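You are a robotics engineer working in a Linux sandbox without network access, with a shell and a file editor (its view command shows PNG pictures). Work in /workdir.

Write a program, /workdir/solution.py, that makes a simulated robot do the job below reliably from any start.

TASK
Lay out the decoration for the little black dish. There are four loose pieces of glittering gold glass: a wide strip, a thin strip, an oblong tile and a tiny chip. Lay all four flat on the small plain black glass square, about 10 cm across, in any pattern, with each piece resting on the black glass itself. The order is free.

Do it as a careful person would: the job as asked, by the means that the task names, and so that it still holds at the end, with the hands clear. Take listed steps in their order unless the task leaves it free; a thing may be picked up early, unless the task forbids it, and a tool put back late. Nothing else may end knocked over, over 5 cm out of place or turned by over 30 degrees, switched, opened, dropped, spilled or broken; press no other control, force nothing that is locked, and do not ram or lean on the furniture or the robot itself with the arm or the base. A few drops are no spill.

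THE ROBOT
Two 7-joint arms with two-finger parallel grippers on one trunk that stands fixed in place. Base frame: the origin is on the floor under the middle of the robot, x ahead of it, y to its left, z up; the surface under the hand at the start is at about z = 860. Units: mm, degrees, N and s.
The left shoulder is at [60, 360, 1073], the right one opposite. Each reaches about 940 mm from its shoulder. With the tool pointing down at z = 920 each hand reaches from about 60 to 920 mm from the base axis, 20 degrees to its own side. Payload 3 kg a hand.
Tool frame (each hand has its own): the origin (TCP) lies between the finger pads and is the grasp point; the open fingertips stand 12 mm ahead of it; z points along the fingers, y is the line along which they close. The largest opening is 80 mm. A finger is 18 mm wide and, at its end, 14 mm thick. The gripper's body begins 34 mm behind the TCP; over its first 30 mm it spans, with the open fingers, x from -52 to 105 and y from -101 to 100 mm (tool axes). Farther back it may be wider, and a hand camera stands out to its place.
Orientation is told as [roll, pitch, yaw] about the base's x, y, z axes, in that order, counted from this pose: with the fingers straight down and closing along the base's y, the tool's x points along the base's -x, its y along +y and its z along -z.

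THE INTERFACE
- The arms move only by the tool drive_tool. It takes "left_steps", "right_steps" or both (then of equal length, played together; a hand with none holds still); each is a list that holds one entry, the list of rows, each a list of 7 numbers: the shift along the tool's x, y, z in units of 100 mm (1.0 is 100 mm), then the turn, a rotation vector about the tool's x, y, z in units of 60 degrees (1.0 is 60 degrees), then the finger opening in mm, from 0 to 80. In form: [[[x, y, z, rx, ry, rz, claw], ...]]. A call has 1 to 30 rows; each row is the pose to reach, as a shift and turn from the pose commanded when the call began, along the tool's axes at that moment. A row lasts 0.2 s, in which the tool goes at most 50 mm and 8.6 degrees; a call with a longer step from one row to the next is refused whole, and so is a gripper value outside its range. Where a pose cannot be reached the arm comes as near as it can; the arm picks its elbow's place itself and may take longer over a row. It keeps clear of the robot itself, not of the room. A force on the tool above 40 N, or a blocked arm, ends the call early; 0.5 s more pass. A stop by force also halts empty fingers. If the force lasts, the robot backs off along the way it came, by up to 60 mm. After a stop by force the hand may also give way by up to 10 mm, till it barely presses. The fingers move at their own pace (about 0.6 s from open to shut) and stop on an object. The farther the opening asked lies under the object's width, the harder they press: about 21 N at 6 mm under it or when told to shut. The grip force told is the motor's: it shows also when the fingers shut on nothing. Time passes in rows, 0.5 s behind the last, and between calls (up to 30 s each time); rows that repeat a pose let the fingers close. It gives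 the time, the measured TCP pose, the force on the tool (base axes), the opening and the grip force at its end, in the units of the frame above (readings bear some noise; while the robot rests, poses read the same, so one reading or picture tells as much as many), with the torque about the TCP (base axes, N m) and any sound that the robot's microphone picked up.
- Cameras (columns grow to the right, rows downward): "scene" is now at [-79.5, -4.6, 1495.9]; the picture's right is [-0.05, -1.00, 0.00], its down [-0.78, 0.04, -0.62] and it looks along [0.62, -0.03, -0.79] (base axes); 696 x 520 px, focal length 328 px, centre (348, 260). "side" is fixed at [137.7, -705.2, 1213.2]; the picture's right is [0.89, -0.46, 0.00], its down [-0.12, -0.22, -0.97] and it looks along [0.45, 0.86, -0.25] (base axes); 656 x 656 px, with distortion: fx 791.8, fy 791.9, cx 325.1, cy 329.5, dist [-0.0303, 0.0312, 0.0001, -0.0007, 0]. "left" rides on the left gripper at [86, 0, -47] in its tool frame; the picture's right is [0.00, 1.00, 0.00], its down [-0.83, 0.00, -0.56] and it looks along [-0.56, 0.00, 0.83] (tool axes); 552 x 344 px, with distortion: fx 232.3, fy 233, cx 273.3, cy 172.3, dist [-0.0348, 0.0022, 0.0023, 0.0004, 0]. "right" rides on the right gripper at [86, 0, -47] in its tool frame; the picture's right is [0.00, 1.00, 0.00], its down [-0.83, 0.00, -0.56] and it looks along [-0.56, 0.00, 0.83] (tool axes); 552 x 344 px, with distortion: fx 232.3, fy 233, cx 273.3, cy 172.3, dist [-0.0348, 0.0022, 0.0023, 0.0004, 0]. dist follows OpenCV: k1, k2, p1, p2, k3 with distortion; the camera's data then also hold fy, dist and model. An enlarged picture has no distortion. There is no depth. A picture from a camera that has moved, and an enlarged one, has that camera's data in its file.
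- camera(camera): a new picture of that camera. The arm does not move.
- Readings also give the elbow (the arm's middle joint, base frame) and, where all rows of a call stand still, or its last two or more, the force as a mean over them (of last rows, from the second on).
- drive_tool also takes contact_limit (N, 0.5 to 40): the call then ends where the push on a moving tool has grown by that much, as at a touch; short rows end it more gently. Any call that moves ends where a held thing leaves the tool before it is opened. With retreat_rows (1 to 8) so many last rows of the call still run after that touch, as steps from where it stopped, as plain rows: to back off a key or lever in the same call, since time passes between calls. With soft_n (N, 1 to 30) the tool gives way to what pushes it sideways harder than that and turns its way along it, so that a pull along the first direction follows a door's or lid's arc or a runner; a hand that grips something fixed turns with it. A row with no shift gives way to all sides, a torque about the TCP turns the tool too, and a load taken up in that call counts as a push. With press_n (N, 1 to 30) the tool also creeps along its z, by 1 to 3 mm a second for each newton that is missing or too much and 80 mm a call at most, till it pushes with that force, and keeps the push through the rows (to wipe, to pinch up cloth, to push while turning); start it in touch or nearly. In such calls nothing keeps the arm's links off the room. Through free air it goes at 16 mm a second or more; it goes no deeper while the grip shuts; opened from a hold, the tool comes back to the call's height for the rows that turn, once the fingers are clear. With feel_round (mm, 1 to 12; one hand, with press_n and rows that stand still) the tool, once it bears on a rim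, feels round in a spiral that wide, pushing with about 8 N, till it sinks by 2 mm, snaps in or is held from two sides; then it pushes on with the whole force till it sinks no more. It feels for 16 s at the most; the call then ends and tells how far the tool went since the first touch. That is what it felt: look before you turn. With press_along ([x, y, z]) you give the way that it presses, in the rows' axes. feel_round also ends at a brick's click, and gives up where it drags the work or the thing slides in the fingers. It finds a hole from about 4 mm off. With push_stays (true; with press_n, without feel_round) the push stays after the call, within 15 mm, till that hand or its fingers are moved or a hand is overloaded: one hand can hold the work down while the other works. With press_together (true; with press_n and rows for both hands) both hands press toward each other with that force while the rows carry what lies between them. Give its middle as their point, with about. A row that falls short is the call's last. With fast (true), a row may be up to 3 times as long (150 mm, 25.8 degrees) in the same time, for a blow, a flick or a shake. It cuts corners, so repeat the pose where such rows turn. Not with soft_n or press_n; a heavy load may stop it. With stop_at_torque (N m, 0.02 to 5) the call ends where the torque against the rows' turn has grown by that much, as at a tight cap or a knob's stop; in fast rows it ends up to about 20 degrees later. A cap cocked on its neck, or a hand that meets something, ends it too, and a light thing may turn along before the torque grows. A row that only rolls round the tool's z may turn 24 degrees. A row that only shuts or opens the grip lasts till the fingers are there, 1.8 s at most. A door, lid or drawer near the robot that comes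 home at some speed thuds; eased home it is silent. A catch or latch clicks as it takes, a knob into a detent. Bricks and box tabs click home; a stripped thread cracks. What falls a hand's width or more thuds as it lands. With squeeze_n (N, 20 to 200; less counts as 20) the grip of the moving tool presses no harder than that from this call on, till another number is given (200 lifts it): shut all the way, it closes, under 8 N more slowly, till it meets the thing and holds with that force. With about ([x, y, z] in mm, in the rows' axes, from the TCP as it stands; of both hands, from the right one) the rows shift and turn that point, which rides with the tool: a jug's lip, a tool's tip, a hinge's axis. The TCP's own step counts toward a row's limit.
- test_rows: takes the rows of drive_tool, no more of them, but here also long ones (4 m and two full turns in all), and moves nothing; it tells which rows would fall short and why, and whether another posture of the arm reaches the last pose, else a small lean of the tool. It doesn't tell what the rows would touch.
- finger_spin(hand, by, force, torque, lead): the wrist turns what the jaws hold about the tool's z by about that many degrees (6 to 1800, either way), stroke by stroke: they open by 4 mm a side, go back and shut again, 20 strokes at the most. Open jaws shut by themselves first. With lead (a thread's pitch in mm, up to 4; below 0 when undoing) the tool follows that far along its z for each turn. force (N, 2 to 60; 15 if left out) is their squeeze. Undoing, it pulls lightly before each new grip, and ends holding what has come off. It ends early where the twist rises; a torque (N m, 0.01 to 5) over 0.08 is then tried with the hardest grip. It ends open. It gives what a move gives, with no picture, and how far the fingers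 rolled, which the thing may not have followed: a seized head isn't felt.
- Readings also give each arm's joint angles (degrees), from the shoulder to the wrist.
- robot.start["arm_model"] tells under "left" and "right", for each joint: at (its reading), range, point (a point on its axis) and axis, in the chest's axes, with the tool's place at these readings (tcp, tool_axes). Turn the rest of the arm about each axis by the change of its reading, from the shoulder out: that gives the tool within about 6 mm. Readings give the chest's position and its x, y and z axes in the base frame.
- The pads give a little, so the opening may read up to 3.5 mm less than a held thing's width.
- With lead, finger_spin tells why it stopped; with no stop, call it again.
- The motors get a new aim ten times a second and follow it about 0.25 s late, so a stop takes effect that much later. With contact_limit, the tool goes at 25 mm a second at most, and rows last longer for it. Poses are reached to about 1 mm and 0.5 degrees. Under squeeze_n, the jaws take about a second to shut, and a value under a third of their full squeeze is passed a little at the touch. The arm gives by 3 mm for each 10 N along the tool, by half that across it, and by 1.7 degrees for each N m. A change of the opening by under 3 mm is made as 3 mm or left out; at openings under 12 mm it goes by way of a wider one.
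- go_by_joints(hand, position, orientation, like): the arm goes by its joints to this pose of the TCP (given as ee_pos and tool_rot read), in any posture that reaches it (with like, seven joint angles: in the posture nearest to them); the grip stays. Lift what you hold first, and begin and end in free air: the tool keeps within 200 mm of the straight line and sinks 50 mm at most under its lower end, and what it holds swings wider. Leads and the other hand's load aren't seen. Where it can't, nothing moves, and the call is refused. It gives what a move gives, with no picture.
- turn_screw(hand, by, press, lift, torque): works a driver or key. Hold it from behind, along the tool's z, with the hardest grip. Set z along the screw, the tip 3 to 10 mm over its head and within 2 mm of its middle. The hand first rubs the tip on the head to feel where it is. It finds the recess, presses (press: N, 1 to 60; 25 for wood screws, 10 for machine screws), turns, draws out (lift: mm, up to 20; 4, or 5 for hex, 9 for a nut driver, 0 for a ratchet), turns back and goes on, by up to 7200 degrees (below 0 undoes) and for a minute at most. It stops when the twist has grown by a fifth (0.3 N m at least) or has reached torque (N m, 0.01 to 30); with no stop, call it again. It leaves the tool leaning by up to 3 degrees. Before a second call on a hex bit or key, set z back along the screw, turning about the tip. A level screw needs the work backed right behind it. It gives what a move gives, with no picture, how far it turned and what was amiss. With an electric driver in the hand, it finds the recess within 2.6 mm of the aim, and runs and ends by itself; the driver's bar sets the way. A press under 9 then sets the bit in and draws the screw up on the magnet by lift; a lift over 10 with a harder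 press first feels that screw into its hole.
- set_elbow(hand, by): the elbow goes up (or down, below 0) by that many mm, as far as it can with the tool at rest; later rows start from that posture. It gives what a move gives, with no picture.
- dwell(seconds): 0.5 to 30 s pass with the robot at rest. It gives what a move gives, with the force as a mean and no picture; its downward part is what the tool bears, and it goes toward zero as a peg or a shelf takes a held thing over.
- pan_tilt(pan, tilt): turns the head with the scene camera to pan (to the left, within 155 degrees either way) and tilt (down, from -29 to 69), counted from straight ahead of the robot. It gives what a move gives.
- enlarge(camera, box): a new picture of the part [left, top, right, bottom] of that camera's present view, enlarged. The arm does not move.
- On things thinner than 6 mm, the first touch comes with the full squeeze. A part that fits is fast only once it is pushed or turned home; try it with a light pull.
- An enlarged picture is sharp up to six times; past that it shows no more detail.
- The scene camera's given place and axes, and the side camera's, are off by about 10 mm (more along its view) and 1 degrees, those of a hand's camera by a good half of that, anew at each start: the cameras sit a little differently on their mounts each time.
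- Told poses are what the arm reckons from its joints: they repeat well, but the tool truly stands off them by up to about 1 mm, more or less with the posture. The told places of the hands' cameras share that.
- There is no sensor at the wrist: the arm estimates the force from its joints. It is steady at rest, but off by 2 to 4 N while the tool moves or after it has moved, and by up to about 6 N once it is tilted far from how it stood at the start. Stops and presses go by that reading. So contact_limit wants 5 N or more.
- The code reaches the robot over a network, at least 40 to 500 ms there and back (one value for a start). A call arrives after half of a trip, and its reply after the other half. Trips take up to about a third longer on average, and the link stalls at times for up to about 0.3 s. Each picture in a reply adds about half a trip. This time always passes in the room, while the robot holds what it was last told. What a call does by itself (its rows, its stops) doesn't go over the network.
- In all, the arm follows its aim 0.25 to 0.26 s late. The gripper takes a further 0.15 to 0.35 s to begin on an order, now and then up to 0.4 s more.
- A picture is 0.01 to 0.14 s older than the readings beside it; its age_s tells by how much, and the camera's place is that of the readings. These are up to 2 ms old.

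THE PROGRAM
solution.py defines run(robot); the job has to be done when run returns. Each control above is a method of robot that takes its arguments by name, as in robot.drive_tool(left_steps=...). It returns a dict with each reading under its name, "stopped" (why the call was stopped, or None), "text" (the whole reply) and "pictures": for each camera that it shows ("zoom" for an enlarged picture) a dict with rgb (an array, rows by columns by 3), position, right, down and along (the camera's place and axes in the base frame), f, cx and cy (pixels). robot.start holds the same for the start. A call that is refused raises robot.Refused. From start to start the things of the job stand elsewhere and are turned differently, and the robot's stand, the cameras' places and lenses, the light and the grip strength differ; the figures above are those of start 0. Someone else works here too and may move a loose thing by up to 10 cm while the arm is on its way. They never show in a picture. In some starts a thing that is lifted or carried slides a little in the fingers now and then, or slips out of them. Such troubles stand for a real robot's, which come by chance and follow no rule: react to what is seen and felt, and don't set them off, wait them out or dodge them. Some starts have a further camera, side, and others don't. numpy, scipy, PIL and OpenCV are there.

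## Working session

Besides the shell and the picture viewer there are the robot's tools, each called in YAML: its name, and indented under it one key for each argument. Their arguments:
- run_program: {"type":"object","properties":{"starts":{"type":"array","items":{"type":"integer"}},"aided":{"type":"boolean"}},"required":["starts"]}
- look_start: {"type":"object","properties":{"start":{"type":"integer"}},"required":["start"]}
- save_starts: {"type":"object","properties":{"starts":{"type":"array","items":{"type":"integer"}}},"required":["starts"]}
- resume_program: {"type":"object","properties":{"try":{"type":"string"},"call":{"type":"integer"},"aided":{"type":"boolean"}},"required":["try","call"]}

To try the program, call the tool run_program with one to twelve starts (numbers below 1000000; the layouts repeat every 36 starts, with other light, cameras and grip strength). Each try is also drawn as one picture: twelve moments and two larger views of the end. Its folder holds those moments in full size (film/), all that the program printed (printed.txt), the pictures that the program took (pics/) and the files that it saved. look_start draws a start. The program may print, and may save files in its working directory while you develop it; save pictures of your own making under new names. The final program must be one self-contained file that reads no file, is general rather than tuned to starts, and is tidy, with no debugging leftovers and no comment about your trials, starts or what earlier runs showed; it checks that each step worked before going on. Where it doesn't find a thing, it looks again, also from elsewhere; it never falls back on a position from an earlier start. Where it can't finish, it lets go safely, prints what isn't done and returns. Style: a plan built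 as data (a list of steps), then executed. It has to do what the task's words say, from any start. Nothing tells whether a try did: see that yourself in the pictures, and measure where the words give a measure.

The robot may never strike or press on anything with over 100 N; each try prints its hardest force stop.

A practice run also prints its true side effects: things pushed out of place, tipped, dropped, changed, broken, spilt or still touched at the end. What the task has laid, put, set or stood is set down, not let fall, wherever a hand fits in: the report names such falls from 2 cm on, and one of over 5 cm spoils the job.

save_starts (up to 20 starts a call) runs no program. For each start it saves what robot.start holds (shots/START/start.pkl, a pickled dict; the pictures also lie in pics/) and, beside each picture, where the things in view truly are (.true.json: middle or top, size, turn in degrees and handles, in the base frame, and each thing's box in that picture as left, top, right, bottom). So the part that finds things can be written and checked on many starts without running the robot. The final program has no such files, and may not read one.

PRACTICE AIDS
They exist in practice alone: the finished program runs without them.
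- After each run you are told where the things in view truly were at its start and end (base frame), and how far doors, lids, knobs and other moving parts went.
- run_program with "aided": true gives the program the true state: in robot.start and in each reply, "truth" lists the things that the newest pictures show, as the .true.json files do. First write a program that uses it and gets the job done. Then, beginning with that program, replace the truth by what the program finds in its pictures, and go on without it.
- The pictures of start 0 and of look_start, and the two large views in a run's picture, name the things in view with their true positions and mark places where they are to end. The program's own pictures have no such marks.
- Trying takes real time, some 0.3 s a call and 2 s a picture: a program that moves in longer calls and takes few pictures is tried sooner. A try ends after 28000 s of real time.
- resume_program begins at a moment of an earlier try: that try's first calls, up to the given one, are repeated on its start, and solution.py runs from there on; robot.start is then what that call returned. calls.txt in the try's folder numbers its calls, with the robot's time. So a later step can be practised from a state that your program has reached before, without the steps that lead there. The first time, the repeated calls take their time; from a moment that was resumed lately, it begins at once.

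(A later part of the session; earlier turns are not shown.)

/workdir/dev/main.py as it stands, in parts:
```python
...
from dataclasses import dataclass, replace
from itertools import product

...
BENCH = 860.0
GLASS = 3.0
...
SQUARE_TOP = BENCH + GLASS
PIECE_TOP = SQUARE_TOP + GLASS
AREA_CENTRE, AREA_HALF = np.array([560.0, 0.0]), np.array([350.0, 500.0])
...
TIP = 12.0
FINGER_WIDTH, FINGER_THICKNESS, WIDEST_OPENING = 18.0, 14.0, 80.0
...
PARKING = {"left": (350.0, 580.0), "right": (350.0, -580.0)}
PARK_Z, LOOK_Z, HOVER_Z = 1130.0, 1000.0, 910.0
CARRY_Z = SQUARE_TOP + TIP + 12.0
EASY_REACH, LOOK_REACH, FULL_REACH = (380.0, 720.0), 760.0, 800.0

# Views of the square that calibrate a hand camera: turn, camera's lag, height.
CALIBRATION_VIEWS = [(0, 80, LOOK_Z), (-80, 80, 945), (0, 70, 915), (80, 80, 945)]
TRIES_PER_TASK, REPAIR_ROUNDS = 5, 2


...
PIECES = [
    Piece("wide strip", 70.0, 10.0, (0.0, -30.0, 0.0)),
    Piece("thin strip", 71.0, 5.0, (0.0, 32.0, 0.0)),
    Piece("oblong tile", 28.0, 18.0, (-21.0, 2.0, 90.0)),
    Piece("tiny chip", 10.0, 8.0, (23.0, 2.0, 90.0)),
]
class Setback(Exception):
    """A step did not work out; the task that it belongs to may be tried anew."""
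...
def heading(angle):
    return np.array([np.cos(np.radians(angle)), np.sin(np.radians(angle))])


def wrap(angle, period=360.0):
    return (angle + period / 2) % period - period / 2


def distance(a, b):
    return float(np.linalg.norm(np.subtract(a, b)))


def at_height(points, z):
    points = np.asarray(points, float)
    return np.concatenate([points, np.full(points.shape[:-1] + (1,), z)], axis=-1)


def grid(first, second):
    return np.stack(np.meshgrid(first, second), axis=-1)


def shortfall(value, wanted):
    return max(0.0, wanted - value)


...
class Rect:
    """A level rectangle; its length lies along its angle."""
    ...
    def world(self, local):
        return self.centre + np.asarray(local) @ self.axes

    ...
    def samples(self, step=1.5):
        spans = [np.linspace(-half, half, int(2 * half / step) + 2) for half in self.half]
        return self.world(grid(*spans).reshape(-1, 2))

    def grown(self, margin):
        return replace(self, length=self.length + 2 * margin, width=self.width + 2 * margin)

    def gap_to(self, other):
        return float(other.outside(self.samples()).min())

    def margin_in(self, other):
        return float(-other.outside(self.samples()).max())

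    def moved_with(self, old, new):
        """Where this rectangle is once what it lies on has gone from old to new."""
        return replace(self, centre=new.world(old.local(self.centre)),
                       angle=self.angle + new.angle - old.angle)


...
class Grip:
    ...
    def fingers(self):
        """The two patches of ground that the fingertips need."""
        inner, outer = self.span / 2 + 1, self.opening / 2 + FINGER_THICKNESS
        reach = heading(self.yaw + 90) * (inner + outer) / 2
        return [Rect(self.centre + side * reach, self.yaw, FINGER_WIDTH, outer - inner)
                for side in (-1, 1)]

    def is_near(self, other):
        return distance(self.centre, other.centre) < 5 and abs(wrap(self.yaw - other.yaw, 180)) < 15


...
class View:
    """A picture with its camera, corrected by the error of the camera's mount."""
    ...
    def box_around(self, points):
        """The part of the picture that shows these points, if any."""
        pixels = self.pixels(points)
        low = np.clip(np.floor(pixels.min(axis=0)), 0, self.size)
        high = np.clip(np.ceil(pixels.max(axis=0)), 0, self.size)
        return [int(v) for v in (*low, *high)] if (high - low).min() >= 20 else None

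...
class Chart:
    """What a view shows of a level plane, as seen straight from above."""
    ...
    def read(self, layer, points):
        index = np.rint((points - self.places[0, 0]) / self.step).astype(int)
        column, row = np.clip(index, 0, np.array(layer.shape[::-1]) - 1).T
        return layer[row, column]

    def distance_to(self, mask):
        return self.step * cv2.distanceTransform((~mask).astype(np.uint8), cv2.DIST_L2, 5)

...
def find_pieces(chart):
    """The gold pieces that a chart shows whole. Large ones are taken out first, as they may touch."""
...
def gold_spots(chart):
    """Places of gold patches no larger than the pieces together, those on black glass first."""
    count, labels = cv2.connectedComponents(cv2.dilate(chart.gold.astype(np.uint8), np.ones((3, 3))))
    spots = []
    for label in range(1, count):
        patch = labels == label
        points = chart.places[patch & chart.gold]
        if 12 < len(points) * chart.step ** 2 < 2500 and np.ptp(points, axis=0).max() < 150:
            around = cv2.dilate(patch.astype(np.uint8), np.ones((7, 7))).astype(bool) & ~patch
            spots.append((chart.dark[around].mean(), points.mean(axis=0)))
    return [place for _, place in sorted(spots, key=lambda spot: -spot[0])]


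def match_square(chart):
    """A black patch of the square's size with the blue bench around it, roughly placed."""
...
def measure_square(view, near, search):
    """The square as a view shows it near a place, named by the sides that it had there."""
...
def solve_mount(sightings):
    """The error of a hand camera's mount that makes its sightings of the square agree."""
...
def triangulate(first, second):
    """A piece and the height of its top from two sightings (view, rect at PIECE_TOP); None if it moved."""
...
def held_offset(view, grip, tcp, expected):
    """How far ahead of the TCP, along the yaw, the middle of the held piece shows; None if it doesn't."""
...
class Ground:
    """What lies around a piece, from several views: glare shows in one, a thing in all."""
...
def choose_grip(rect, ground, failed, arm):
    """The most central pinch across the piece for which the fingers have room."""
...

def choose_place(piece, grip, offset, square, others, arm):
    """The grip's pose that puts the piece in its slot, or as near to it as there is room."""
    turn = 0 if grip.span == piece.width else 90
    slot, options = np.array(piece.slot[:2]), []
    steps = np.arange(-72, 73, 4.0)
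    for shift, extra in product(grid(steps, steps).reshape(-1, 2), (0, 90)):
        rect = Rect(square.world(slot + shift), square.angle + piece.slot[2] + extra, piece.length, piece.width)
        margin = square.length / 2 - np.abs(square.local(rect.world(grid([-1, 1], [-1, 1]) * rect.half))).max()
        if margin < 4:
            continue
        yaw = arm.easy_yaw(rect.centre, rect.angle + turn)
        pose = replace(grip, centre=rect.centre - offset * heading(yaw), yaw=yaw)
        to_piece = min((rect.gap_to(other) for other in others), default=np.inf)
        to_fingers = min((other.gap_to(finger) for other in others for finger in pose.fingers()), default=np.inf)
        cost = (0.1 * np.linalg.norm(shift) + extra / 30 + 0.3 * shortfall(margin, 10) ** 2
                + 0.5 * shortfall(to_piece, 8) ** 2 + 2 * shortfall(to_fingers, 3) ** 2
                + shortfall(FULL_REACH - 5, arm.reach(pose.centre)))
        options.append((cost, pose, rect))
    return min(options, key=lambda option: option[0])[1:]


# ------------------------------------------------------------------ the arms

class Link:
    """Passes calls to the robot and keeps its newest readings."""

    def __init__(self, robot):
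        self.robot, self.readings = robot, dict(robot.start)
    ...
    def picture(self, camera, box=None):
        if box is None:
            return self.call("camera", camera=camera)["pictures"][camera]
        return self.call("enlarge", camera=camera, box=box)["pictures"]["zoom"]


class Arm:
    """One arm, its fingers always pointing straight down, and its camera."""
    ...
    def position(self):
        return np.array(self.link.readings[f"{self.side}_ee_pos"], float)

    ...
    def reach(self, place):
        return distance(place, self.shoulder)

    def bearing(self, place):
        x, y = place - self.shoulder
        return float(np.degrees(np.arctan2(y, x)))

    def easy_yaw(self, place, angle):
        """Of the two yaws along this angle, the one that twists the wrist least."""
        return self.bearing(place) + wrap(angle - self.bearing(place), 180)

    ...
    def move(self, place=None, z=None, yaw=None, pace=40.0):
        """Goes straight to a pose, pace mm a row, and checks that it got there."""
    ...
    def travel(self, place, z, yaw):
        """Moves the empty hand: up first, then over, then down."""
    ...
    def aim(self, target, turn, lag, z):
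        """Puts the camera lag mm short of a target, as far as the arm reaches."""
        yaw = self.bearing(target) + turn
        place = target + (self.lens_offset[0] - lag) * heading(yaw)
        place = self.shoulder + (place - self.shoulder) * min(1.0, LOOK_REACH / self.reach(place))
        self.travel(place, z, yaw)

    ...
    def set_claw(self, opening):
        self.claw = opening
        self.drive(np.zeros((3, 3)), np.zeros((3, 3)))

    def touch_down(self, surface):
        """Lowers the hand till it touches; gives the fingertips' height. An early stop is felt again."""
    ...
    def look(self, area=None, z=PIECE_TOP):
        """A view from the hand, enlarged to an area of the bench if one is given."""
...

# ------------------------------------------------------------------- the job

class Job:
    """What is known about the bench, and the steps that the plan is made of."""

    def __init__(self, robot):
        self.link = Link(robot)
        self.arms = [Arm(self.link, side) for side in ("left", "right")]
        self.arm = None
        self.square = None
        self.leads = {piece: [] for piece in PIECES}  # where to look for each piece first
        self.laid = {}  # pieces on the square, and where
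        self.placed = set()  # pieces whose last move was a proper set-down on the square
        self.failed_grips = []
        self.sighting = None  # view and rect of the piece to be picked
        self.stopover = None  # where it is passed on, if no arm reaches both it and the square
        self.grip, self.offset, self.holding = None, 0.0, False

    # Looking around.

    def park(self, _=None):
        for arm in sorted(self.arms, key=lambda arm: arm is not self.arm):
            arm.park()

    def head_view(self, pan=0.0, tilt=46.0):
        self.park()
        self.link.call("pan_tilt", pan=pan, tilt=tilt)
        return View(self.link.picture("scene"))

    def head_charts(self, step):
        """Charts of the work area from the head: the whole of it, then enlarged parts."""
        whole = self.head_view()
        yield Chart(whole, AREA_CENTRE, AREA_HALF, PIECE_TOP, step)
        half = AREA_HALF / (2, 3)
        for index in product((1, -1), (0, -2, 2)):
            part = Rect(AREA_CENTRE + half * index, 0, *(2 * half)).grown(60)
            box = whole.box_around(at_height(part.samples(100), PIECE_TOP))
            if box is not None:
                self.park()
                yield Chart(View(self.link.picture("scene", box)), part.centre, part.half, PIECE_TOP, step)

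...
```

```bash
cd /workdir; python3 - <<'E'
s=open('dev/main.py').read()
s=s.replace("12 < len(points) * chart.step ** 2 < 2500 and np.ptp(points, axis=0).max() < 150","12 < len(points) * chart.step ** 2 < 5000 and np.ptp(points, axis=0).max() < 170")
i=s.index("def choose_place("); j=s.index("# ------------------------------------------------------------------ the arms")
s=s[:i]+'''def choose_place(piece, grip, offset, square, others, arm):
    """The grip's pose that puts the piece in its slot, or as near to it as there is room."""
    turn = 0 if grip.span == piece.width else 90
    steps = np.arange(-72, 73, 4.0)
    shifts = sorted(grid(steps, steps).reshape(-1, 2), key=np.linalg.norm)
    best_cost, best = np.inf, None
    for shift, extra in product(shifts, (0, 90)):
        cost = 0.1 * np.linalg.norm(shift)
        if cost > best_cost:
            break
        rect = Rect(square.world(piece.slot[:2] + shift), square.angle + piece.slot[2] + extra,
                    piece.length, piece.width)
        margin = rect.margin_in(square)
        if margin < 4:
            continue
        yaw = arm.easy_yaw(rect.centre, rect.angle + turn)
        pose = replace(grip, centre=rect.centre - offset * heading(yaw), yaw=yaw)
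        to_piece = min((rect.gap_to(other) for other in others), default=np.inf)
        to_fingers = min((finger.gap_to(other) for other in others for finger in pose.fingers()), default=np.inf)
        cost += (extra / 30 + 0.3 * shortfall(margin, 10) ** 2 + 0.5 * shortfall(to_piece, 8) ** 2
                 + 2 * shortfall(to_fingers, 3) ** 2 + shortfall(FULL_REACH - 5, arm.reach(pose.centre)))
        if cost < best_cost:
            best_cost, best = cost, pose
    return best


'''+s[j:]
i=s.index("# ------------------------------------------------------------------- the job")
s=s[:i]+'''# ------------------------------------------------------------------- the job

class Job:
    """What is known about the bench, and the steps that the plan is made of."""

    def __init__(self, robot):
        self.link = Link(robot)
        self.arms = [Arm(self.link, side) for side in ("left", "right")]
        self.arm = self.arms[0]  # the arm at work; the other one is parked
        self.setbacks = 0
        self.square, self.square_lost = None, True
        self.leads = {piece: [] for piece in PIECES}  # where to look for each piece first
        self.on_square = {}  # pieces seen on or at the square, and where
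        self.set_on_square = set()  # pieces whose last move was a set-down there
        self.laid = set()  # those of them that were seen to lie well
        self.failed_grips = []
        # The piece being worked on.
        self.piece = None
        self.sighting = None  # a view from above, and the piece's outline in it
        self.top = PIECE_TOP
        self.stopover = None  # where it is passed on, if no arm reaches both it and the square
        self.grip, self.holding = None, False
        self.offset = 0.0  # of its middle from the TCP, along the yaw

    # Arms and head.

    def take(self, arm):
        for other in self.arms:
            if other is not arm:
                other.park()
        self.arm = arm
        return arm

    def take_arm_for(self, place, also):
        """Takes the arm that suits a place and, if it can be, a second place."""
        def strain(arm):
            reaches = [arm.reach(place), arm.reach(also)]
            stretch = max(shortfall(min(reaches), EASY_REACH[0]), shortfall(EASY_REACH[1], max(reaches)))
            return (stretch - 40 * arm.calibrated + 10 * min(shortfall(FULL_REACH - 15, reaches[1]), 30)
                    + 100 * shortfall(FULL_REACH - 10, reaches[0]))

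        return self.take(min(self.arms, key=strain))

    def park(self):
        self.arm.park()
        self.take(self.arm)

    def head_view(self):
        self.park()
        self.link.call("pan_tilt", pan=10.0 * self.variation, tilt=46.0)
        return View(self.link.picture("scene"))

    @property
    def variation(self):
        """Changes with each setback, so that a new try looks from elsewhere."""
        return (0, 1, -1)[self.setbacks % 3]

    def head_charts(self, step):
        """Charts of the work area from the head: the whole of it, then enlarged parts."""
        whole = self.head_view()
        yield Chart(whole, AREA_CENTRE, AREA_HALF, PIECE_TOP, step)
        half = AREA_HALF / (2, 3)
        for index in product((1, -1), (0, -2, 2)):
            part = Rect(AREA_CENTRE + half * index, 0, *(2 * half)).grown(70)
            box = whole.box_around(at_height(part.samples(100), PIECE_TOP))
            if box is not None:
                self.park()
                yield Chart(View(self.link.picture("scene", box)), part.centre, part.half, PIECE_TOP, step)

    def hand_chart(self, place, step):
        """A chart of the wider surroundings of a place, from a hand held high."""
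        arm = self.take_arm_for(place, place if self.square is None else self.square.centre)
        arm.aim(place, 35 * self.variation, 140, SEARCH_Z)
        return Chart(arm.look(Rect(place, arm.yaw, 300, 300)), place, 170, PIECE_TOP, step)

    # The square.

    def note_square(self, square):
        if self.square is not None:
            self.on_square = {piece: rect.moved_with(self.square, square) for piece, rect in self.on_square.items()}
        self.square, self.square_lost = square, False

    def find_square(self):
        if not self.square_lost:
            return
        for chart in chain(self.head_charts(3.0), (self.hand_chart(place, 2.0) for place in SEARCH_GRID)):
            square = match_square(chart)
            if square is not None:
                old = (self.square or square).angle
                return self.note_square(replace(square, angle=old + wrap(square.angle - old, 90)))
        raise Setback("the black square is not to be seen")

    def sight_square(self, turn, lag, z):
        """Looks at the square with the empty hand, and searches for it anew if it has gone."""
        arm = self.arm
        for _ in range(4):
            self.find_square()
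            self.take(arm).aim(self.square.centre, turn, lag, z)
            view = arm.look(self.square.grown(30), SQUARE_TOP)
            square = measure_square(view, self.square, 40)
            if square is None:
                self.square_lost = True
                continue
            shift = distance(square.centre, self.square.centre)
            self.note_square(square)
            if shift < 20:
                return view, square
        raise Setback("the black square does not show clearly from the hand")

    def calibrate(self):
        """Finds how the working arm's camera truly sits on its hand."""
        self.arm.claw = WIDEST_OPENING
        sightings = [self.sight_square(turn + 15 * self.variation, lag, z) for turn, lag, z in CALIBRATION_VIEWS]
        mount, square, worst = solve_mount(sightings)
        if worst > 1.0:
            raise Setback("the views of the square do not agree")
        self.arm.mount, self.arm.calibrated = mount, True
        self.note_square(square)

    def inspect(self):
        """Sees which of the pieces that were set down lie whole on the square, clear of each other."""
        found = {}
        for turn, lag, z in INSPECTION_VIEWS:
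            view, square = self.sight_square(turn, lag, z)
            found = {**find_pieces(Chart(view, square.centre, 90, PIECE_TOP, 0.5)), **found}
            if self.set_on_square <= set(found):
                break
        self.on_square = found
        self.leads.update({piece: [rect.centre] for piece, rect in found.items()})
        self.laid = {piece for piece in self.set_on_square & set(found)
                     if found[piece].margin_in(self.square) > 2
                     and all(found[piece].gap_to(found[other]) > 0.5 for other in found if other != piece)}

    # Finding a piece.

    def sight_pieces(self, place, half):
        """Looks down on a place with a calibrated camera and notes every piece seen there."""
        arm = self.take_arm_for(place, self.square.centre)
        if not arm.calibrated:
            self.calibrate()
        arm.aim(place, 40 * self.variation, max(half, 70), LOOK_Z)
        view = arm.look(Rect(place, arm.yaw, 2 * half, 2 * half))
        found = find_pieces(Chart(view, place, half + 25, PIECE_TOP, 0.5))
        self.leads.update({piece: [rect.centre] for piece, rect in found.items()})
        return view, found

    def gold_places(self, leads):
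        """Gold patches around the leads, then around what the head sees, then all over the bench."""
        from_head = (spot for chart in self.head_charts(1.5) for spot in gold_spots(chart))
        searched, seen = [], []
        for area in chain(leads, from_head, SEARCH_GRID):
            if self.in_reach(area, 60) and all(distance(area, other) > 70 for other in searched):
                searched.append(area)
                for spot in gold_spots(self.hand_chart(area, 1.0)):
                    known = seen + [self.on_square[piece].centre for piece in self.laid]
                    if self.in_reach(spot, 30) and all(distance(spot, other) > 12 for other in known):
                        seen.append(spot)
                        yield spot

    def in_reach(self, place, slack):
        return min(arm.reach(place) for arm in self.arms) < FULL_REACH + slack

    def likely_places(self):
        leads = self.leads[self.piece]
        yield from leads
        for spot in self.gold_places(leads):
            if self.piece in self.sight_pieces(spot, 85)[1]:
                yield self.leads[self.piece][0]

    def locate(self):
        piece = self.piece
        for place in self.likely_places():
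            view, found = self.sight_pieces(place, piece.length / 2 + 35)
            if piece in found:
                self.sighting = (view, found[piece])
                return
        raise Setback(f"the {piece.name} is not to be seen")

    def plan_route(self):
        """If the arm at the piece can't reach the square, finds free bench that both arms reach."""
        self.stopover = None
        if self.arm.reach(self.square.centre) > FULL_REACH - 10:
            chart = Chart(self.head_view(), AREA_CENTRE, AREA_HALF, SQUARE_TOP, 3.0)
            room = np.maximum(chart.distance_to(~chart.blue), chart.distance_to(~chart.dark))
            for arm in self.arms:
                room[np.linalg.norm(chart.places - arm.shoulder, axis=-1) > EASY_REACH[1]] = 0
            if room.max() < 70:
                raise Setback("there is no free place to pass the piece to the other hand")
            self.stopover = chart.places[np.unravel_index(room.argmax(), room.shape)]

    # Picking it up.

    def sight_from_grip(self, grip, rect):
        """Looks at the piece from over the grip; against glare also from behind and ahead of it."""
        arm = self.arm
        arm.claw = grip.opening
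        for back, z in ((0, HOVER_Z), (30, HOVER_Z + 5), (-15, HOVER_Z + 30)):
            if arm.reach(grip.centre - back * heading(grip.yaw)) > FULL_REACH:
                continue
            arm.travel(grip.centre - back * heading(grip.yaw), z, grip.yaw)
            view = arm.look(rect.grown(28))
            found = find_pieces(Chart(view, rect.centre, rect.length / 2 + 45, PIECE_TOP, 0.5))
            if self.piece in found:
                self.leads[self.piece] = [found[self.piece].centre]
                return view, found[self.piece]
        raise Setback(f"the {self.piece.name} does not show where it was")

    def approach(self):
        """Hovers over the best grip, measuring the piece and its height again from there."""
        view, rect = self.sighting
        views = [view]
        grip = choose_grip(rect, Ground(views, rect, PIECE_TOP), self.failed_grips, self.arm)
        for _ in range(3):
            sighting = self.sight_from_grip(grip, rect)
            measured = triangulate(self.sighting, sighting)
            if measured is None:
                raise Setback(f"the {self.piece.name} has moved")
            rect, self.top = measured
            views.append(sighting[0])
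            hover, grip = grip, choose_grip(rect, Ground(views, rect, self.top), self.failed_grips, self.arm)
            if grip.is_near(hover):
                break
        self.grip = grip
        self.offset = float((rect.centre - grip.centre) @ heading(grip.yaw))

    def pick(self):
        arm, grip = self.arm, self.grip
        self.failed_grips.append(grip)
        arm.claw = grip.opening
        arm.move(grip.centre, HOVER_Z - 10, grip.yaw, pace=15)
        arm.move(grip.centre, max(self.top, PIECE_TOP) + TIP + 6, grip.yaw, pace=8)
        if arm.touch_down(self.top - GLASS) > self.top - 0.8:
            raise Setback(f"a finger came down on something beside the {self.piece.name}")
        self.set_on_square.discard(self.piece)
        self.laid.discard(self.piece)
        self.on_square.pop(self.piece, None)
        arm.set_claw(0)
        self.check_hold()
        self.holding = True
        arm.move(z=max(CARRY_Z, arm.position[2] + 8), pace=4)
        self.measure_hold()
        self.failed_grips.pop()

    def check_hold(self):
        slack = 2.0 if self.piece.length - self.piece.width < 4 else 0.0
        if not max(self.grip.span - 3.5 - slack, 2.0) < self.arm.opening < self.grip.span + 1.5 + slack:
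            raise Setback(f"the fingers do not hold the {self.piece.name} by its edges")

    def held_place(self):
        return self.arm.position[:2] + self.offset * heading(self.arm.yaw)

    def measure_hold(self):
        """Checks that the piece is in the fingers and sees whether it has slid in them."""
        arm = self.arm
        self.check_hold()
        grip = replace(self.grip, yaw=arm.yaw)
        held = Rect(self.held_place(), grip.yaw, grip.depth, grip.span)
        view = arm.look(held.grown(20), arm.position[2] - TIP + GLASS)
        offset = held_offset(view, grip, arm.position, self.offset)
        if offset is not None:
            self.offset = offset

    # Laying it down.

    def place_pose(self):
        return choose_place(self.piece, self.grip, self.offset, self.square, list(self.on_square.values()), self.arm)

    def carry(self):
        """Takes the piece low over to its place, following the square if that has been moved."""
        arm = self.arm
        if self.stopover is not None:
            arm.move(self.stopover, CARRY_Z, arm.bearing(self.stopover), pace=25)
            self.lower_and_release(BENCH)
            raise Setback(f"the {self.piece.name} is passed on to the other hand")
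        pose = self.place_pose()
        for _ in range(4):
            if arm.reach(pose.centre) > FULL_REACH:
                raise Setback("the square is out of this arm's reach")
            arm.move(pose.centre, CARRY_Z, pose.yaw, pace=25)
            self.measure_hold()
            square = measure_square(arm.look(), self.square, 110)
            if square is None:
                arm.move(pose.centre - 90 * heading(pose.yaw), CARRY_Z + 5, pace=25)
                square = measure_square(arm.look(), self.square, 110)
            if square is None:
                self.square_lost = True
                raise Setback("the black square is no longer where it was")
            self.note_square(square)
            pose = self.place_pose()
            if distance(pose.centre, arm.position[:2]) < 5 and abs(pose.yaw - arm.yaw) < 5:
                return arm.move(pose.centre, CARRY_Z - 4, pose.yaw, pace=8)
        raise Setback("the place on the square does not settle")

    def lower_and_release(self, surface):
        arm = self.arm
        arm.touch_down(surface)
        self.leads[self.piece] = [self.held_place()]
        self.holding = False
        arm.set_claw(self.grip.opening)
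        arm.move(z=HOVER_Z, pace=8)

    def set_down(self):
        self.check_hold()
        self.lower_and_release(SQUARE_TOP)
        self.set_on_square.add(self.piece)

    def confirm(self):
        self.inspect()
        if self.piece not in self.laid:
            raise Setback(f"the {self.piece.name} does not lie free on the square")

    def recover(self):
        """After a setback: puts back what the hand holds, or notes where it was lost, and frees the hand."""
        arm = self.arm
        self.setbacks += 1
        if self.holding and arm.opening > 1.5:
            arm.move(z=CARRY_Z, pace=8)
            arm.move(self.grip.centre, CARRY_Z, self.grip.yaw, pace=25)
            self.lower_and_release(self.top - GLASS)
        if self.holding:
            self.leads[self.piece] = [self.held_place()] + self.leads[self.piece]
            self.holding = False
        if arm.claw == 0:
            arm.set_claw(self.grip.opening)
        if arm.position[2] < HOVER_Z - 5:
            arm.move(z=HOVER_Z, pace=8)


# ------------------------------------------------------------------ the plan

@dataclass(frozen=True)
class Task:
    title: str
    steps: tuple
    piece: Piece = None


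LAYING_STEPS = (Job.find_square, Job.locate, Job.plan_route, Job.approach,
                Job.pick, Job.carry, Job.set_down, Job.confirm)


def build_plan():
    """Every piece is laid; later rounds take up only what does not lie well by then."""
    laying = [Task(f"lay the {piece.name}", LAYING_STEPS, piece) for piece in PIECES]
    return laying * ROUNDS + [Task("take the hands away", (Job.park,))]


def attempt(job, task):
    """Runs a task's steps, and begins it anew after a setback."""
    job.piece = task.piece
    for _ in range(TRIES_PER_TASK):
        try:
            for step in task.steps:
                step(job)
            print(f"done: {task.title}")
            return
        except Setback as setback:
            print(f"setback ({task.title}): {setback}")
        try:
            job.recover()
        except Setback as setback:
            print(f"setback (free the hand): {setback}")


def run(robot):
    job = Job(robot)
    for task in build_plan():
        if task.piece not in job.laid:
            attempt(job, task)
    missing = [piece.name for piece in PIECES if piece not in job.laid]
    print(f"not done: {', '.join(missing)}" if missing else "all four pieces lie flat on the black square")
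'''
s=s.replace("from itertools import product","from itertools import chain, product")
s=s.replace("PARK_Z, LOOK_Z, HOVER_Z = 1130.0, 1000.0, 910.0","PARK_Z, SEARCH_Z, LOOK_Z, HOVER_Z = 1130.0, 1060.0, 1000.0, 910.0")
s=s.replace('''# Views of the square that calibrate a hand camera: turn, camera's lag, height.
CALIBRATION_VIEWS = [(0, 80, LOOK_Z), (-80, 80, 945), (0, 70, 915), (80, 80, 945)]
TRIES_PER_TASK, REPAIR_ROUNDS = 5, 2
''','''# Views of the square from a hand: the wrist's turn, the camera's lag behind it, the height.
CALIBRATION_VIEWS = [(0, 85, LOOK_Z), (-75, 80, 945), (0, 70, 915), (75, 80, 945)]
INSPECTION_VIEWS = [(0, 75, 970), (60, 100, 945), (-60, 100, 945)]
SEARCH_GRID = [np.array(place, float) for place in product((600, 400, 780), (0, -200, 200, -400, 400))]
TRIES_PER_TASK, ROUNDS = 4, 3
''')
open('dev/main.py','w').write(s)
E
cat > dev/recorder.py <<'E'


# ---- development recorder (not part of the final program)
_run = run
def run(robot):
    import pickle, traceback
    log=[]; state={'truth':{}}
    def note(reply):
        for t in reply.get('truth') or []:
            if 'dichroic' in t['name'] or 'black' in t['name'] or 'sheet' in t['name']:
                v=(t['centre'],t['yaw'],t['tilt']); old=state['truth'].get(t['name'])
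                if old is not None and (distance(old[0],v[0])>1.5 or abs(wrap(old[1]-v[1]))>2 or abs(old[2]-v[2])>2): print('      TRUTH',t['name'],v)
                if old is None or distance(old[0],v[0])>1.5 or abs(wrap(old[1]-v[1]))>2 or abs(old[2]-v[2])>2: state['truth'][t['name']]=v
    note(robot.start)
    call=Link.call
    def logged(self,control,**a):
        r=call(self,control,**a); n=len(log)+1
        log.append((control,a,{k:v for k,v in r.items() if k!='text'}))
        if control=='drive_tool':
            h='left' if 'left_steps' in a else 'right'
            print(f"  {n} t={r['time']} {h} {r[h+'_ee_pos']} {r[h+'_tool_rot']} op={r[h+'_opening']} F={r[h+'_force']}",'TOUCH' if 'contact_limit' in a else '',(r['stopped'] or '')[:150].replace('the force on the tool changed by as much as was asked; the commanded pose now lies on the row','felt')[:120])
        else: print(f'  {n} {control} {a}')
        note(r); return r
    Link.call=logged
    def fmt(v):
        if isinstance(v,Rect): return f'R({v.centre.round(1)},{v.angle:.1f})'
        if isinstance(v,Grip): return f'G({v.centre.round(1)},{v.yaw:.1f},span {v.span},open {v.opening})'
        if isinstance(v,Piece): return v.name
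        if isinstance(v,dict): return '{'+', '.join(f'{fmt(k)}:{fmt(x)}' for k,x in v.items())+'}'
        if isinstance(v,(list,tuple)): return '('+', '.join(fmt(x) for x in v)+')'
        if isinstance(v,np.ndarray): return str(v.round(2))
        if isinstance(v,float): return f'{v:.2f}'
        return str(v)
    G=globals(); calls=[]
    def trace(name):
        f=G[name]
        def g(*a):
            r=f(*a); print('    >',name,fmt(r))
            if name in ('held_offset',): calls.append((name,len(log),a[0].picture,a[0].hand,a[1].yaw,a[1].span,a[1].depth,a[2],a[3]))
            return r
        G[name]=g
    for name in ('find_pieces','measure_square','solve_mount','triangulate','held_offset','choose_grip','choose_place','gold_spots'): trace(name)
    try: _run(robot)
    except Exception: traceback.print_exc(); raise
    finally: pickle.dump({'log':log,'calls':calls},open('log.pkl','wb'))
E
cat dev/main.py dev/recorder.py > solution.py; python3 -c "import solution"
```

```text
(no output)
```

run_program:
  starts: [0,1,9]
  aided: true

```text
start 0: the program ran to its end; ended at 166 s after 112 calls; force stops 0; side effects: none; picture: runs/005_start0/film.png
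truly, at the start (base frame, mm): wide dichroic glass strip middle [647.0, -143.0, 864.0], turned 57.0 degrees; black glass square middle [347.0, 111.0, 861.0], turned 51.0 degrees; thin dichroic glass strip middle [675.0, 15.0, 864.0], turned 45.0 degrees; dichroic glass tile middle [663.0, 37.0, 864.0], turned -123.0 degrees; small dichroic glass chip middle [663.0, 17.0, 864.0], turned 166.0 degrees; big black glass sheet middle [664.0, -107.0, 861.0], turned -90.0 degrees; big white glass sheet middle [776.0, -229.0, 864.0], turned -90.0 degrees; white glass square middle [585.0, -435.0, 861.0], turned -88.0 degrees; turquoise frit jar lid middle [850.0, -425.0, 965.0], turned -152.0 degrees; clear glass strip middle [650.0, 495.0, 869.0], turned -87.0 degrees; turquoise frit jar middle [850.0, -425.0, 915.0], turned -152.0 degrees; gridded cutting board middle [670.0, 495.0, 864.0], turned -90.0 degrees; narrow glue brush middle [925.0, -99.0, 864.0], turned -92.0 degrees; teaspoon middle [755.0, -490.0, 867.0], turned -87.0 degrees; vanilla frit jar lid middle [835.0, -530.0, 945.0], turned -85.0 degrees; clear glass square middle [585.0, -555.0, 861.0], turned -93.0 degrees
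truly, at the end (base frame, mm): wide dichroic glass strip middle [368.0, 94.0, 864.0], turned 51.0 degrees; black glass square middle [344.0, 112.0, 861.0], turned 51.0 degrees; thin dichroic glass strip middle [319.0, 133.0, 864.0], turned 51.0 degrees; dichroic glass tile middle [330.0, 99.0, 864.0], turned -38.0 degrees; small dichroic glass chip middle [363.0, 127.0, 864.0], turned -40.0 degrees; clear glass square middle [585.0, -555.0, 861.0], turned -93.0 degrees; white glass square middle [585.0, -435.0, 861.0], turned -88.0 degrees; measuring jug middle [595.0, 815.0, 932.0], turned -90.0 degrees; clear glass strip middle [650.0, 495.0, 869.0], turned -87.0 degrees; fused white glass blank middle [572.0, -805.0, 863.0], turned -92.0 degrees; gridded cutting board middle [670.0, 495.0, 864.0], turned -90.0 degrees
stopped in row 13 (right hand): felt's line, as far along as 
  95 t=138.8 right [662.1, 17.5, 875.3] [0.0, -0.3, -15.2] op=7.0 F=[0.9, -0.9, 0.6]  
  96 t=140.3 right [662.3, 17.6, 887.0] [-0.2, 0.2, -15.2] op=7.0 F=[1.1, 0.4, -0.4]  
      TRUTH small dichroic glass chip ([663.0, 17.0, 877.0], 164.0, 1)
  97 enlarge {'camera': 'right', 'box': [204, 231, 335, 302]}
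    > held_offset 1.50
    > choose_place G([357.9 130.7],140.8,span 8.0,open 18.0)
  98 t=145.5 right [358.4, 131.0, 886.5] [0.2, -0.1, 140.4] op=7.0 F=[0.4, -1.6, 0.1]  
      TRUTH small dichroic glass chip ([358.0, 132.0, 876.0], -41.0, 1)
  99 enlarge {'camera': 'right', 'box': [204, 233, 334, 304]}
    > held_offset 9.00
  100 camera {'camera': 'right'}
    > measure_square R([343.3 112.6],50.9)
    > choose_place G([363.3 126. ],140.9,span 8.0,open 18.0)
  101 t=146.9 right [363.8, 125.9, 887.2] [-0.4, 0.1, 141.2] op=7.0 F=[0.9, -0.5, -0.3]  
      TRUTH small dichroic glass chip ([363.0, 127.0, 877.0], -40.0, 1)
  102 enlarge {'camera': 'right', 'box': [208, 247, 332, 311]}
    > held_offset None
  103 camera {'camera': 'right'}
    > measure_square R([343.5 112.6],50.9)
    > choose_place G([363.5 126. ],140.9,span 8.0,open 18.0)
  104 t=148.4 right [362.8, 125.8, 882.8] [0.1, 0.0, 141.2] op=7.0 F=[-0.3, -1.2, 1.7]  
      TRUTH small dichroic glass chip ([362.0, 127.0, 872.0], -40.0, 1)
  105 t=151.3 right [363.3, 126.4, 875.3] [0.1, 0.0, 141.2] op=7.0 F=[0.3, -0.5, 0.5] TOUCH stopped in row 11 (right hand): felt's line, as far along as 
      TRUTH small dichroic glass chip ([363.0, 127.0, 865.0], -40.0, 1)
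  106 t=152.9 right [363.3, 126.4, 875.3] [0.1, 0.0, 141.2] op=18.2 F=[0.2, -0.5, 0.2]  
  107 t=154.7 right [363.1, 125.9, 909.8] [0.1, 0.0, 141.2] op=18.2 F=[-0.2, 0.4, -0.8]  
  108 t=156.1 right [362.9, 125.6, 969.7] [0.1, 0.0, 141.2] op=18.2 F=[1.2, -0.5, 0.9]  
  109 t=159.2 right [348.8, 122.5, 970.2] [-0.2, -0.2, 59.0] op=18.2 F=[1.6, 0.0, 0.7]  
  110 enlarge {'camera': 'right', 'box': [144, 0, 420, 227]}
    > measure_square R([344.  113.3],50.8)
    > find_pieces {wide strip:R([367.7  95. ],51.1), oblong tile:R([329.7  99.3],-39.1), thin strip:R([319.9 134.2],51.3), tiny chip:R([362.2 127.9],135.0)}
done: lay the tiny chip
  111 t=161.3 right [348.6, 122.2, 1000.0] [0.2, 0.0, 59.1] op=18.2 F=[1.1, -0.3, 0.0]  
  112 t=165.7 right [347.6, -579.9, 1130.3] [0.1, 0.1, -37.3] op=18.2 F=[0.9, -0.3, 1.0]  
done: take the hands away
all four pieces lie flat on the black square

start 1: the program ran to its end; ended at 201 s after 128 calls; force stops 0; side effects: none; picture: runs/005_start1/film.png
truly, at the start (base frame, mm): wide dichroic glass strip middle [596.0, -73.0, 864.0], turned 127.0 degrees; black glass square middle [303.0, -5.0, 861.0], turned 42.0 degrees; thin dichroic glass strip middle [625.0, -35.0, 864.0], turned 45.0 degrees; dichroic glass tile middle [613.0, -13.0, 864.0], turned -123.0 degrees; small dichroic glass chip middle [613.0, -33.0, 864.0], turned 166.0 degrees; big black glass sheet middle [614.0, -157.0, 861.0], turned -90.0 degrees; big white glass sheet middle [726.0, -279.0, 864.0], turned -90.0 degrees; clear glass strip middle [600.0, 445.0, 869.0], turned -87.0 degrees; gridded cutting board middle [620.0, 445.0, 864.0], turned -90.0 degrees; white glass square middle [535.0, -485.0, 861.0], turned -88.0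 degrees; long clear glass sheet middle [809.0, 57.0, 864.0], turned 53.0 degrees; glass scoring wheel middle [814.0, 370.0, 868.0], turned -82.0 degrees; turquoise frit jar middle [800.0, -475.0, 915.0], turned -152.0 degrees; marker pen middle [865.0, 330.0, 869.0], turned -78.0 degrees; narrow glue brush middle [875.0, -149.0, 864.0], turned -92.0 degrees; clear glass square middle [535.0, -605.0, 861.0], turned -93.0 degrees
truly, at the end (base frame, mm): wide dichroic glass strip middle [328.0, -99.0, 864.0], turned 41.0 degrees; black glass square middle [308.0, -75.0, 861.0], turned 41.0 degrees; thin dichroic glass strip middle [287.0, -51.0, 864.0], turned -139.0 degrees; dichroic glass tile middle [291.0, -86.0, 864.0], turned -48.0 degrees; small dichroic glass chip middle [318.0, -51.0, 864.0], turned 129.0 degrees; clear glass square middle [535.0, -605.0, 861.0], turned -93.0 degrees; white glass square middle [535.0, -485.0, 861.0], turned -88.0 degrees; measuring jug middle [545.0, 765.0, 932.0], turned -90.0 degrees; clear glass strip middle [600.0, 445.0, 869.0], turned -87.0 degrees; gridded cutting board middle [620.0, 445.0, 864.0], turned -90.0 degrees; fused white glass blank middle [522.0, -855.0, 863.0], turned -92.0 degrees; grinder switch middle [685.0, 760.0, 899.0], turned to -13.0 degrees (shut -13.0, open 13.0); teaspoon middle [705.0, -540.0, 867.0], turned -87.0 degrees
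truly, parts that move: grinder switch turns from -13 (shut) to 13 (open) degrees: -13 at the start, -13 to -13 on the way, -13 at the end
 row 12 (left hand): felt's line, as far along as t
  111 t=177.5 left [613.3, -33.4, 875.9] [-0.2, -0.2, -12.0] op=6.8 F=[-0.4, 0.2, -0.2]  
  112 t=179.0 left [613.4, -33.5, 886.3] [0.3, 0.0, -12.0] op=6.8 F=[0.8, 0.1, -0.9]  
      TRUTH small dichroic glass chip ([613.0, -33.0, 875.0], 166.0, 1)
  113 enlarge {'camera': 'left', 'box': [205, 219, 341, 295]}
    > held_offset -0.50
    > choose_place G([324.6 -59.3],-48.8,span 8.0,open 18.0)
  114 t=182.5 left [324.4, -58.4, 888.9] [-0.1, 0.1, -48.7] op=6.8 F=[-0.6, 0.3, -0.8]  
      TRUTH small dichroic glass chip ([324.0, -58.0, 878.0], 129.0, 1)
  115 enlarge {'camera': 'left', 'box': [205, 217, 342, 295]}
    > held_offset 10.00
  116 camera {'camera': 'left'}
    > measure_square R([308.6 -75.7],41.2)
    > choose_place G([318.  -51.6],-48.8,span 8.0,open 18.0)
  117 t=184.2 left [318.2, -51.6, 886.4] [-0.1, 0.0, -48.7] op=6.8 F=[-1.2, -0.4, -0.2]  
      TRUTH small dichroic glass chip ([318.0, -51.0, 875.0], 129.0, 1)
  118 enlarge {'camera': 'left', 'box': [210, 237, 337, 306]}
    > held_offset None
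  119 camera {'camera': 'left'}
    > measure_square R([308.5 -75.7],41.1)
    > choose_place G([318.  -51.5],-48.9,span 8.0,open 18.0)
  120 t=185.8 left [318.0, -52.0, 883.4] [-0.1, 0.0, -49.2] op=6.8 F=[-1.6, -0.2, -0.2]  
      TRUTH small dichroic glass chip ([318.0, -51.0, 872.0], 129.0, 1)
  121 t=188.4 left [318.2, -51.8, 875.9] [-0.1, 0.0, -49.2] op=6.8 F=[-1.4, -0.5, -0.3] TOUCH stopped in row 10 (left hand): felt's line, as far along as t
      TRUTH small dichroic glass chip ([318.0, -51.0, 865.0], 129.0, 1)
  122 t=189.9 left [318.2, -51.8, 875.9] [-0.1, 0.0, -49.2] op=17.8 F=[-1.5, -0.5, -0.2]  
  123 t=191.8 left [317.9, -51.7, 909.7] [-0.1, 0.0, -49.2] op=17.8 F=[-0.9, -0.3, -0.2]  
  124 t=193.2 left [318.2, -52.0, 969.8] [-0.1, 0.0, -49.2] op=17.8 F=[-1.4, -0.4, 0.1]  
  125 t=194.5 left [313.6, -85.0, 969.7] [0.4, 0.1, -60.2] op=17.8 F=[-0.6, 0.8, -0.3]  
  126 enlarge {'camera': 'left', 'box': [116, 0, 392, 227]}
    > measure_square R([308.2 -75.5],41.2)
    > find_pieces {wide strip:R([328.2 -99.5],41.0), oblong tile:R([291.  -86.8],-49.3), thin strip:R([285.9 -52.1],41.2), tiny chip:R([317.8 -51.7],129.0)}
done: lay the tiny chip
  127 t=196.8 left [313.0, -85.2, 1000.2] [-0.2, 0.0, -60.2] op=17.8 F=[0.8, -0.7, 0.2]  
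  128 t=201.0 left [351.4, 580.3, 1130.3] [-0.1, 0.0, 37.0] op=17.8 F=[0.0, -0.4, -0.1]  
done: take the hands away
all four pieces lie flat on the black square

start 9: the program ran to its end; ended at 432 s after 338 calls; force stops 0; side effects: none; picture: runs/005_start9/film.png
truly, at the start (base frame, mm): wide dichroic glass strip middle [676.0, -101.0, 864.0], turned -150.0 degrees; black glass square middle [465.0, -17.0, 861.0], turned 139.0 degrees; thin dichroic glass strip middle [775.0, 15.0, 864.0], turned 45.0 degrees; dichroic glass tile middle [763.0, 37.0, 864.0], turned -123.0 degrees; small dichroic glass chip middle [763.0, 17.0, 864.0], turned 166.0 degrees; big black glass sheet middle [764.0, -107.0, 861.0], turned -90.0 degrees; white glass square middle [685.0, -435.0, 861.0], turned -88.0 degrees; big white glass sheet middle [876.0, -229.0, 864.0], turned -90.0 degrees; clear glass strip middle [750.0, 495.0, 869.0], turned -87.0 degrees; gridded cutting board middle [770.0, 495.0, 864.0], turned -90.0 degrees; turquoise frit jar lid middle [950.0, -425.0, 965.0], turned -152.0 degrees; clear glass square middle [685.0, -555.0, 861.0], turned -93.0 degrees; turquoise frit jar middle [950.0, -425.0, 915.0], turned -152.0 degrees; teaspoon middle [855.0, -490.0, 867.0], turned -87.0 degrees
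truly, at the end (base frame, mm): wide dichroic glass strip middle [487.0, -36.0, 864.0], turned -131.0 degrees; black glass square middle [465.0, -16.0, 861.0], turned 139.0 degrees; thin dichroic glass strip middle [444.0, 4.0, 864.0], turned -131.0 degrees; dichroic glass tile middle [448.0, -29.0, 864.0], turned 140.0 degrees; small dichroic glass chip middle [477.0, 2.0, 864.0], turned 136.0 degrees; clear glass square middle [685.0, -555.0, 861.0], turned -93.0 degrees
:R([754.4  21.7],156.0)}
    > triangulate (R([754.9  21.5],156.0), 865.40)
    > choose_grip G([754.9  21.5],-24.0,span 8.0,open 18.0)
  321 t=406.4 left [755.0, 21.6, 899.7] [0.0, -0.1, -24.1] op=17.9 F=[0.2, -0.7, -0.5]  
  322 t=407.6 left [754.9, 21.5, 884.8] [0.0, -0.1, -23.6] op=17.9 F=[1.3, -0.8, 0.3]  
  323 t=410.9 left [754.7, 21.2, 875.3] [0.0, 0.0, -23.6] op=17.9 F=[1.0, -1.1, 0.7] TOUCH stopped in row 14 (left hand): felt's line, as far along as t
  324 t=412.2 left [754.7, 21.2, 875.3] [0.0, 0.0, -23.6] op=6.8 F=[0.8, -1.1, 0.5]  
  325 t=413.6 left [754.6, 21.0, 886.6] [0.0, 0.0, -23.6] op=6.8 F=[0.0, -0.4, -0.9]  
      TRUTH small dichroic glass chip ([754.0, 21.0, 876.0], 154.0, 0)
  326 enlarge {'camera': 'left', 'box': [206, 219, 331, 289]}
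    > held_offset 1.00
    > choose_place G([477.6   2.6],-41.2,span 8.0,open 18.0)
  327 t=416.8 left [477.7, 4.6, 886.8] [0.2, -0.2, -41.4] op=6.8 F=[-0.8, -0.3, 0.4]  
      TRUTH small dichroic glass chip ([478.0, 4.0, 876.0], 136.0, 0)
  328 enlarge {'camera': 'left', 'box': [207, 221, 331, 290]}
    > held_offset 1.00
  329 camera {'camera': 'left'}
    > measure_square R([464.7 -16.8],48.7)
    > choose_place G([477.6   2.5],-41.3,span 8.0,open 18.0)
  330 t=418.0 left [477.3, 1.9, 883.3] [-0.2, 0.1, -41.4] op=6.8 F=[-0.4, -0.8, 0.7]  
      TRUTH small dichroic glass chip ([477.0, 2.0, 873.0], 136.0, 0)
  331 t=420.5 left [477.2, 1.7, 875.1] [-0.2, 0.1, -41.4] op=6.8 F=[0.1, -1.1, 0.9] TOUCH stopped in row 10 (left hand): felt's line, as far along as t
      TRUTH small dichroic glass chip ([477.0, 2.0, 865.0], 136.0, 0)
  332 t=422.1 left [477.2, 1.7, 875.2] [-0.2, 0.1, -41.4] op=17.9 F=[0.1, -1.1, 0.7]  
  333 t=423.8 left [478.0, 2.3, 910.1] [-0.2, 0.1, -41.4] op=17.9 F=[-1.1, -1.7, -0.4]  
  334 t=425.2 left [477.4, 2.1, 969.5] [0.2, -0.2, -41.4] op=17.9 F=[1.4, -0.2, 0.5]  
  335 t=426.1 left [472.6, -24.4, 970.1] [0.1, 0.5, -42.7] op=17.9 F=[0.4, -0.7, 0.0]  
  336 enlarge {'camera': 'left', 'box': [134, 14, 402, 217]}
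    > measure_square R([464.9 -15.9],49.0)
    > find_pieces {wide strip:R([487.3 -35.9],49.3), oblong tile:R([448.9 -29.3],-42.3), thin strip:R([443.4   5.6],49.5), tiny chip:R([477.2   2.5],138.0)}
done: lay the tiny chip
  337 t=428.2 left [472.2, -24.3, 1000.7] [0.1, -0.2, -43.1] op=17.9 F=[0.1, -1.3, -1.5]  
  338 t=432.2 left [347.8, 580.2, 1127.7] [-0.3, 0.0, 37.1] op=17.9 F=[0.8, -0.5, 0.3]  
done: take the hands away
all four pieces lie flat on the black square
```

```bash
cd /workdir; for s in 0 1 9; do echo == $s; grep -E "setback|done|solve_mount|triang|TRUTH black|TRUTH big" runs/005_start$s/printed.txt | cut -c1-170; done; echo; grep -n -B3 -A3 "TRUTH black" runs/005_start1/printed.txt | cut -c1-150 | head -40;  grep -n -B3 -A2 "TRUTH black" runs/005_start0/printed.txt | cut -c1-150 | head -20
```

```text
== 0
    > solve_mount ([ 0.18 -3.13 -3.97  0.18  0.44  0.34], R([346.6 111.4],51.7), 0.10)
    > triangulate (R([ 646.7 -142.3],56.8), 866.25)
done: lay the wide strip
    > triangulate (R([675.6  16.4],45.1), 866.05)
      TRUTH black glass square ([344.0, 112.0, 861.0], 51.0, 0)
done: lay the thin strip
    > triangulate (R([662.9  38. ],58.4), 865.55)
done: lay the oblong tile
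    > triangulate (R([662.6  17.8],165.0), 866.27)
done: lay the tiny chip
done: take the hands away
== 1
      TRUTH black glass square ([309.0, -75.0, 861.0], 41.0, 0)
    > solve_mount ([ 57.89 -10.61  87.47 -12.04 -19.05  -6.11], R([320.  -41.2],35.9), 21.12)
setback (lay the wide strip): the views of the square do not agree
    > solve_mount ([-0.78  1.81 -1.31  0.15  0.37 -0.38], R([308.8 -75.9],41.2), 0.11)
    > triangulate (R([596.4 -73.6],-53.0), 865.79)
done: lay the wide strip
    > triangulate (R([625.4 -35.7],45.0), 867.17)
done: lay the thin strip
    > triangulate (R([613.3 -13.4],59.3), 866.07)
done: lay the oblong tile
    > triangulate (R([613.6 -33.1],168.0), 866.16)
done: lay the tiny chip
done: take the hands away
== 9
    > solve_mount ([-4.03  8.79  4.73  0.03  0.17 -0.28], R([464.7 -16.1],49.2), 0.09)
    > triangulate (R([675.5 -99.9],30.7), 866.41)
done: lay the wide strip
    > solve_mount ([ 2.31 -0.4  -8.82 -0.19 -0.21  0.1 ], R([465.1 -16.7],48.9), 0.13)
setback (lay the thin strip): the right hand did not get to [ 222.  300. 1000.]: out of reach
    > triangulate (R([775.1  15.4],44.9), 867.94)
done: lay the thin strip
    > triangulate (R([763.   37.3],57.8), 866.20)
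done: lay the oblong tile
    > triangulate (R([764.2  17.1],168.0), 864.71)
setback (lay the tiny chip): the place on the square does not settle
    > triangulate (R([763.   18.9],165.0), 866.28)
setback (lay the tiny chip): the place on the square does not settle
    > triangulate (R([759.2  21.1],168.0), 865.90)
setback (lay the tiny chip): the place on the square does not settle
    > triangulate (R([760.7  21.9],165.0), 864.07)
setback (lay the tiny chip): the place on the square does not settle
    > triangulate (R([755.   22.4],159.0), 865.51)
setback (lay the tiny chip): the place on the square does not settle
    > triangulate (R([755.   21.6],156.0), 865.78)
setback (lay the tiny chip): the place on the square does not settle
    > triangulate (R([754.4  22.5],156.0), 865.24)
setback (lay the tiny chip): the place on the square does not settle
    > triangulate (R([754.9  21.5],156.0), 865.40)
done: lay the tiny chip
done: take the hands away

15-  12 enlarge {'camera': 'left', 'box': [121, 0, 451, 250]}
16-    > measure_square R([304.  -4.],41.9)
17-  13 t=22.5 left [312.8, -17.0, 914.8] [-0.2, 0.2, -56.2] op=79.9 F=[0.6, 1.3, -1.1]  
18:      TRUTH black glass square ([309.0, -75.0, 861.0], 41.0, 0)
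19-  14 enlarge {'camera': 'left', 'box': [37, 0, 483, 276]}
20-    > measure_square R([307.3 -74.8],40.5)
21-  15 t=24.1 left [314.5, -88.3, 914.8] [0.3, 0.0, -60.5] op=79.9 F=[-0.2, 1.9, -0.1]  
101-      TRUTH thin dichroic glass strip ([322.0, 131.0, 865.0], 51.0, 0)
102-  61 t=88.0 right [305.3, 110.5, 875.3] [-0.1, -0.1, 51.5] op=14.8 F=[1.4, -1.3, 0.1]  
103-      TRUTH wide dichroic glass strip ([368.0, 94.0, 864.0], 51.0, 0)
104:      TRUTH black glass square ([344.0, 112.0, 861.0], 51.0, 0)
105-      TRUTH thin dichroic glass strip ([319.0, 133.0, 864.0], 51.0, 0)
106-  62 t=89.8 right [305.3, 110.3, 909.9] [0.2, 0.1, 51.5] op=14.9 F=[0.8, 0.1, -0.6]  
```

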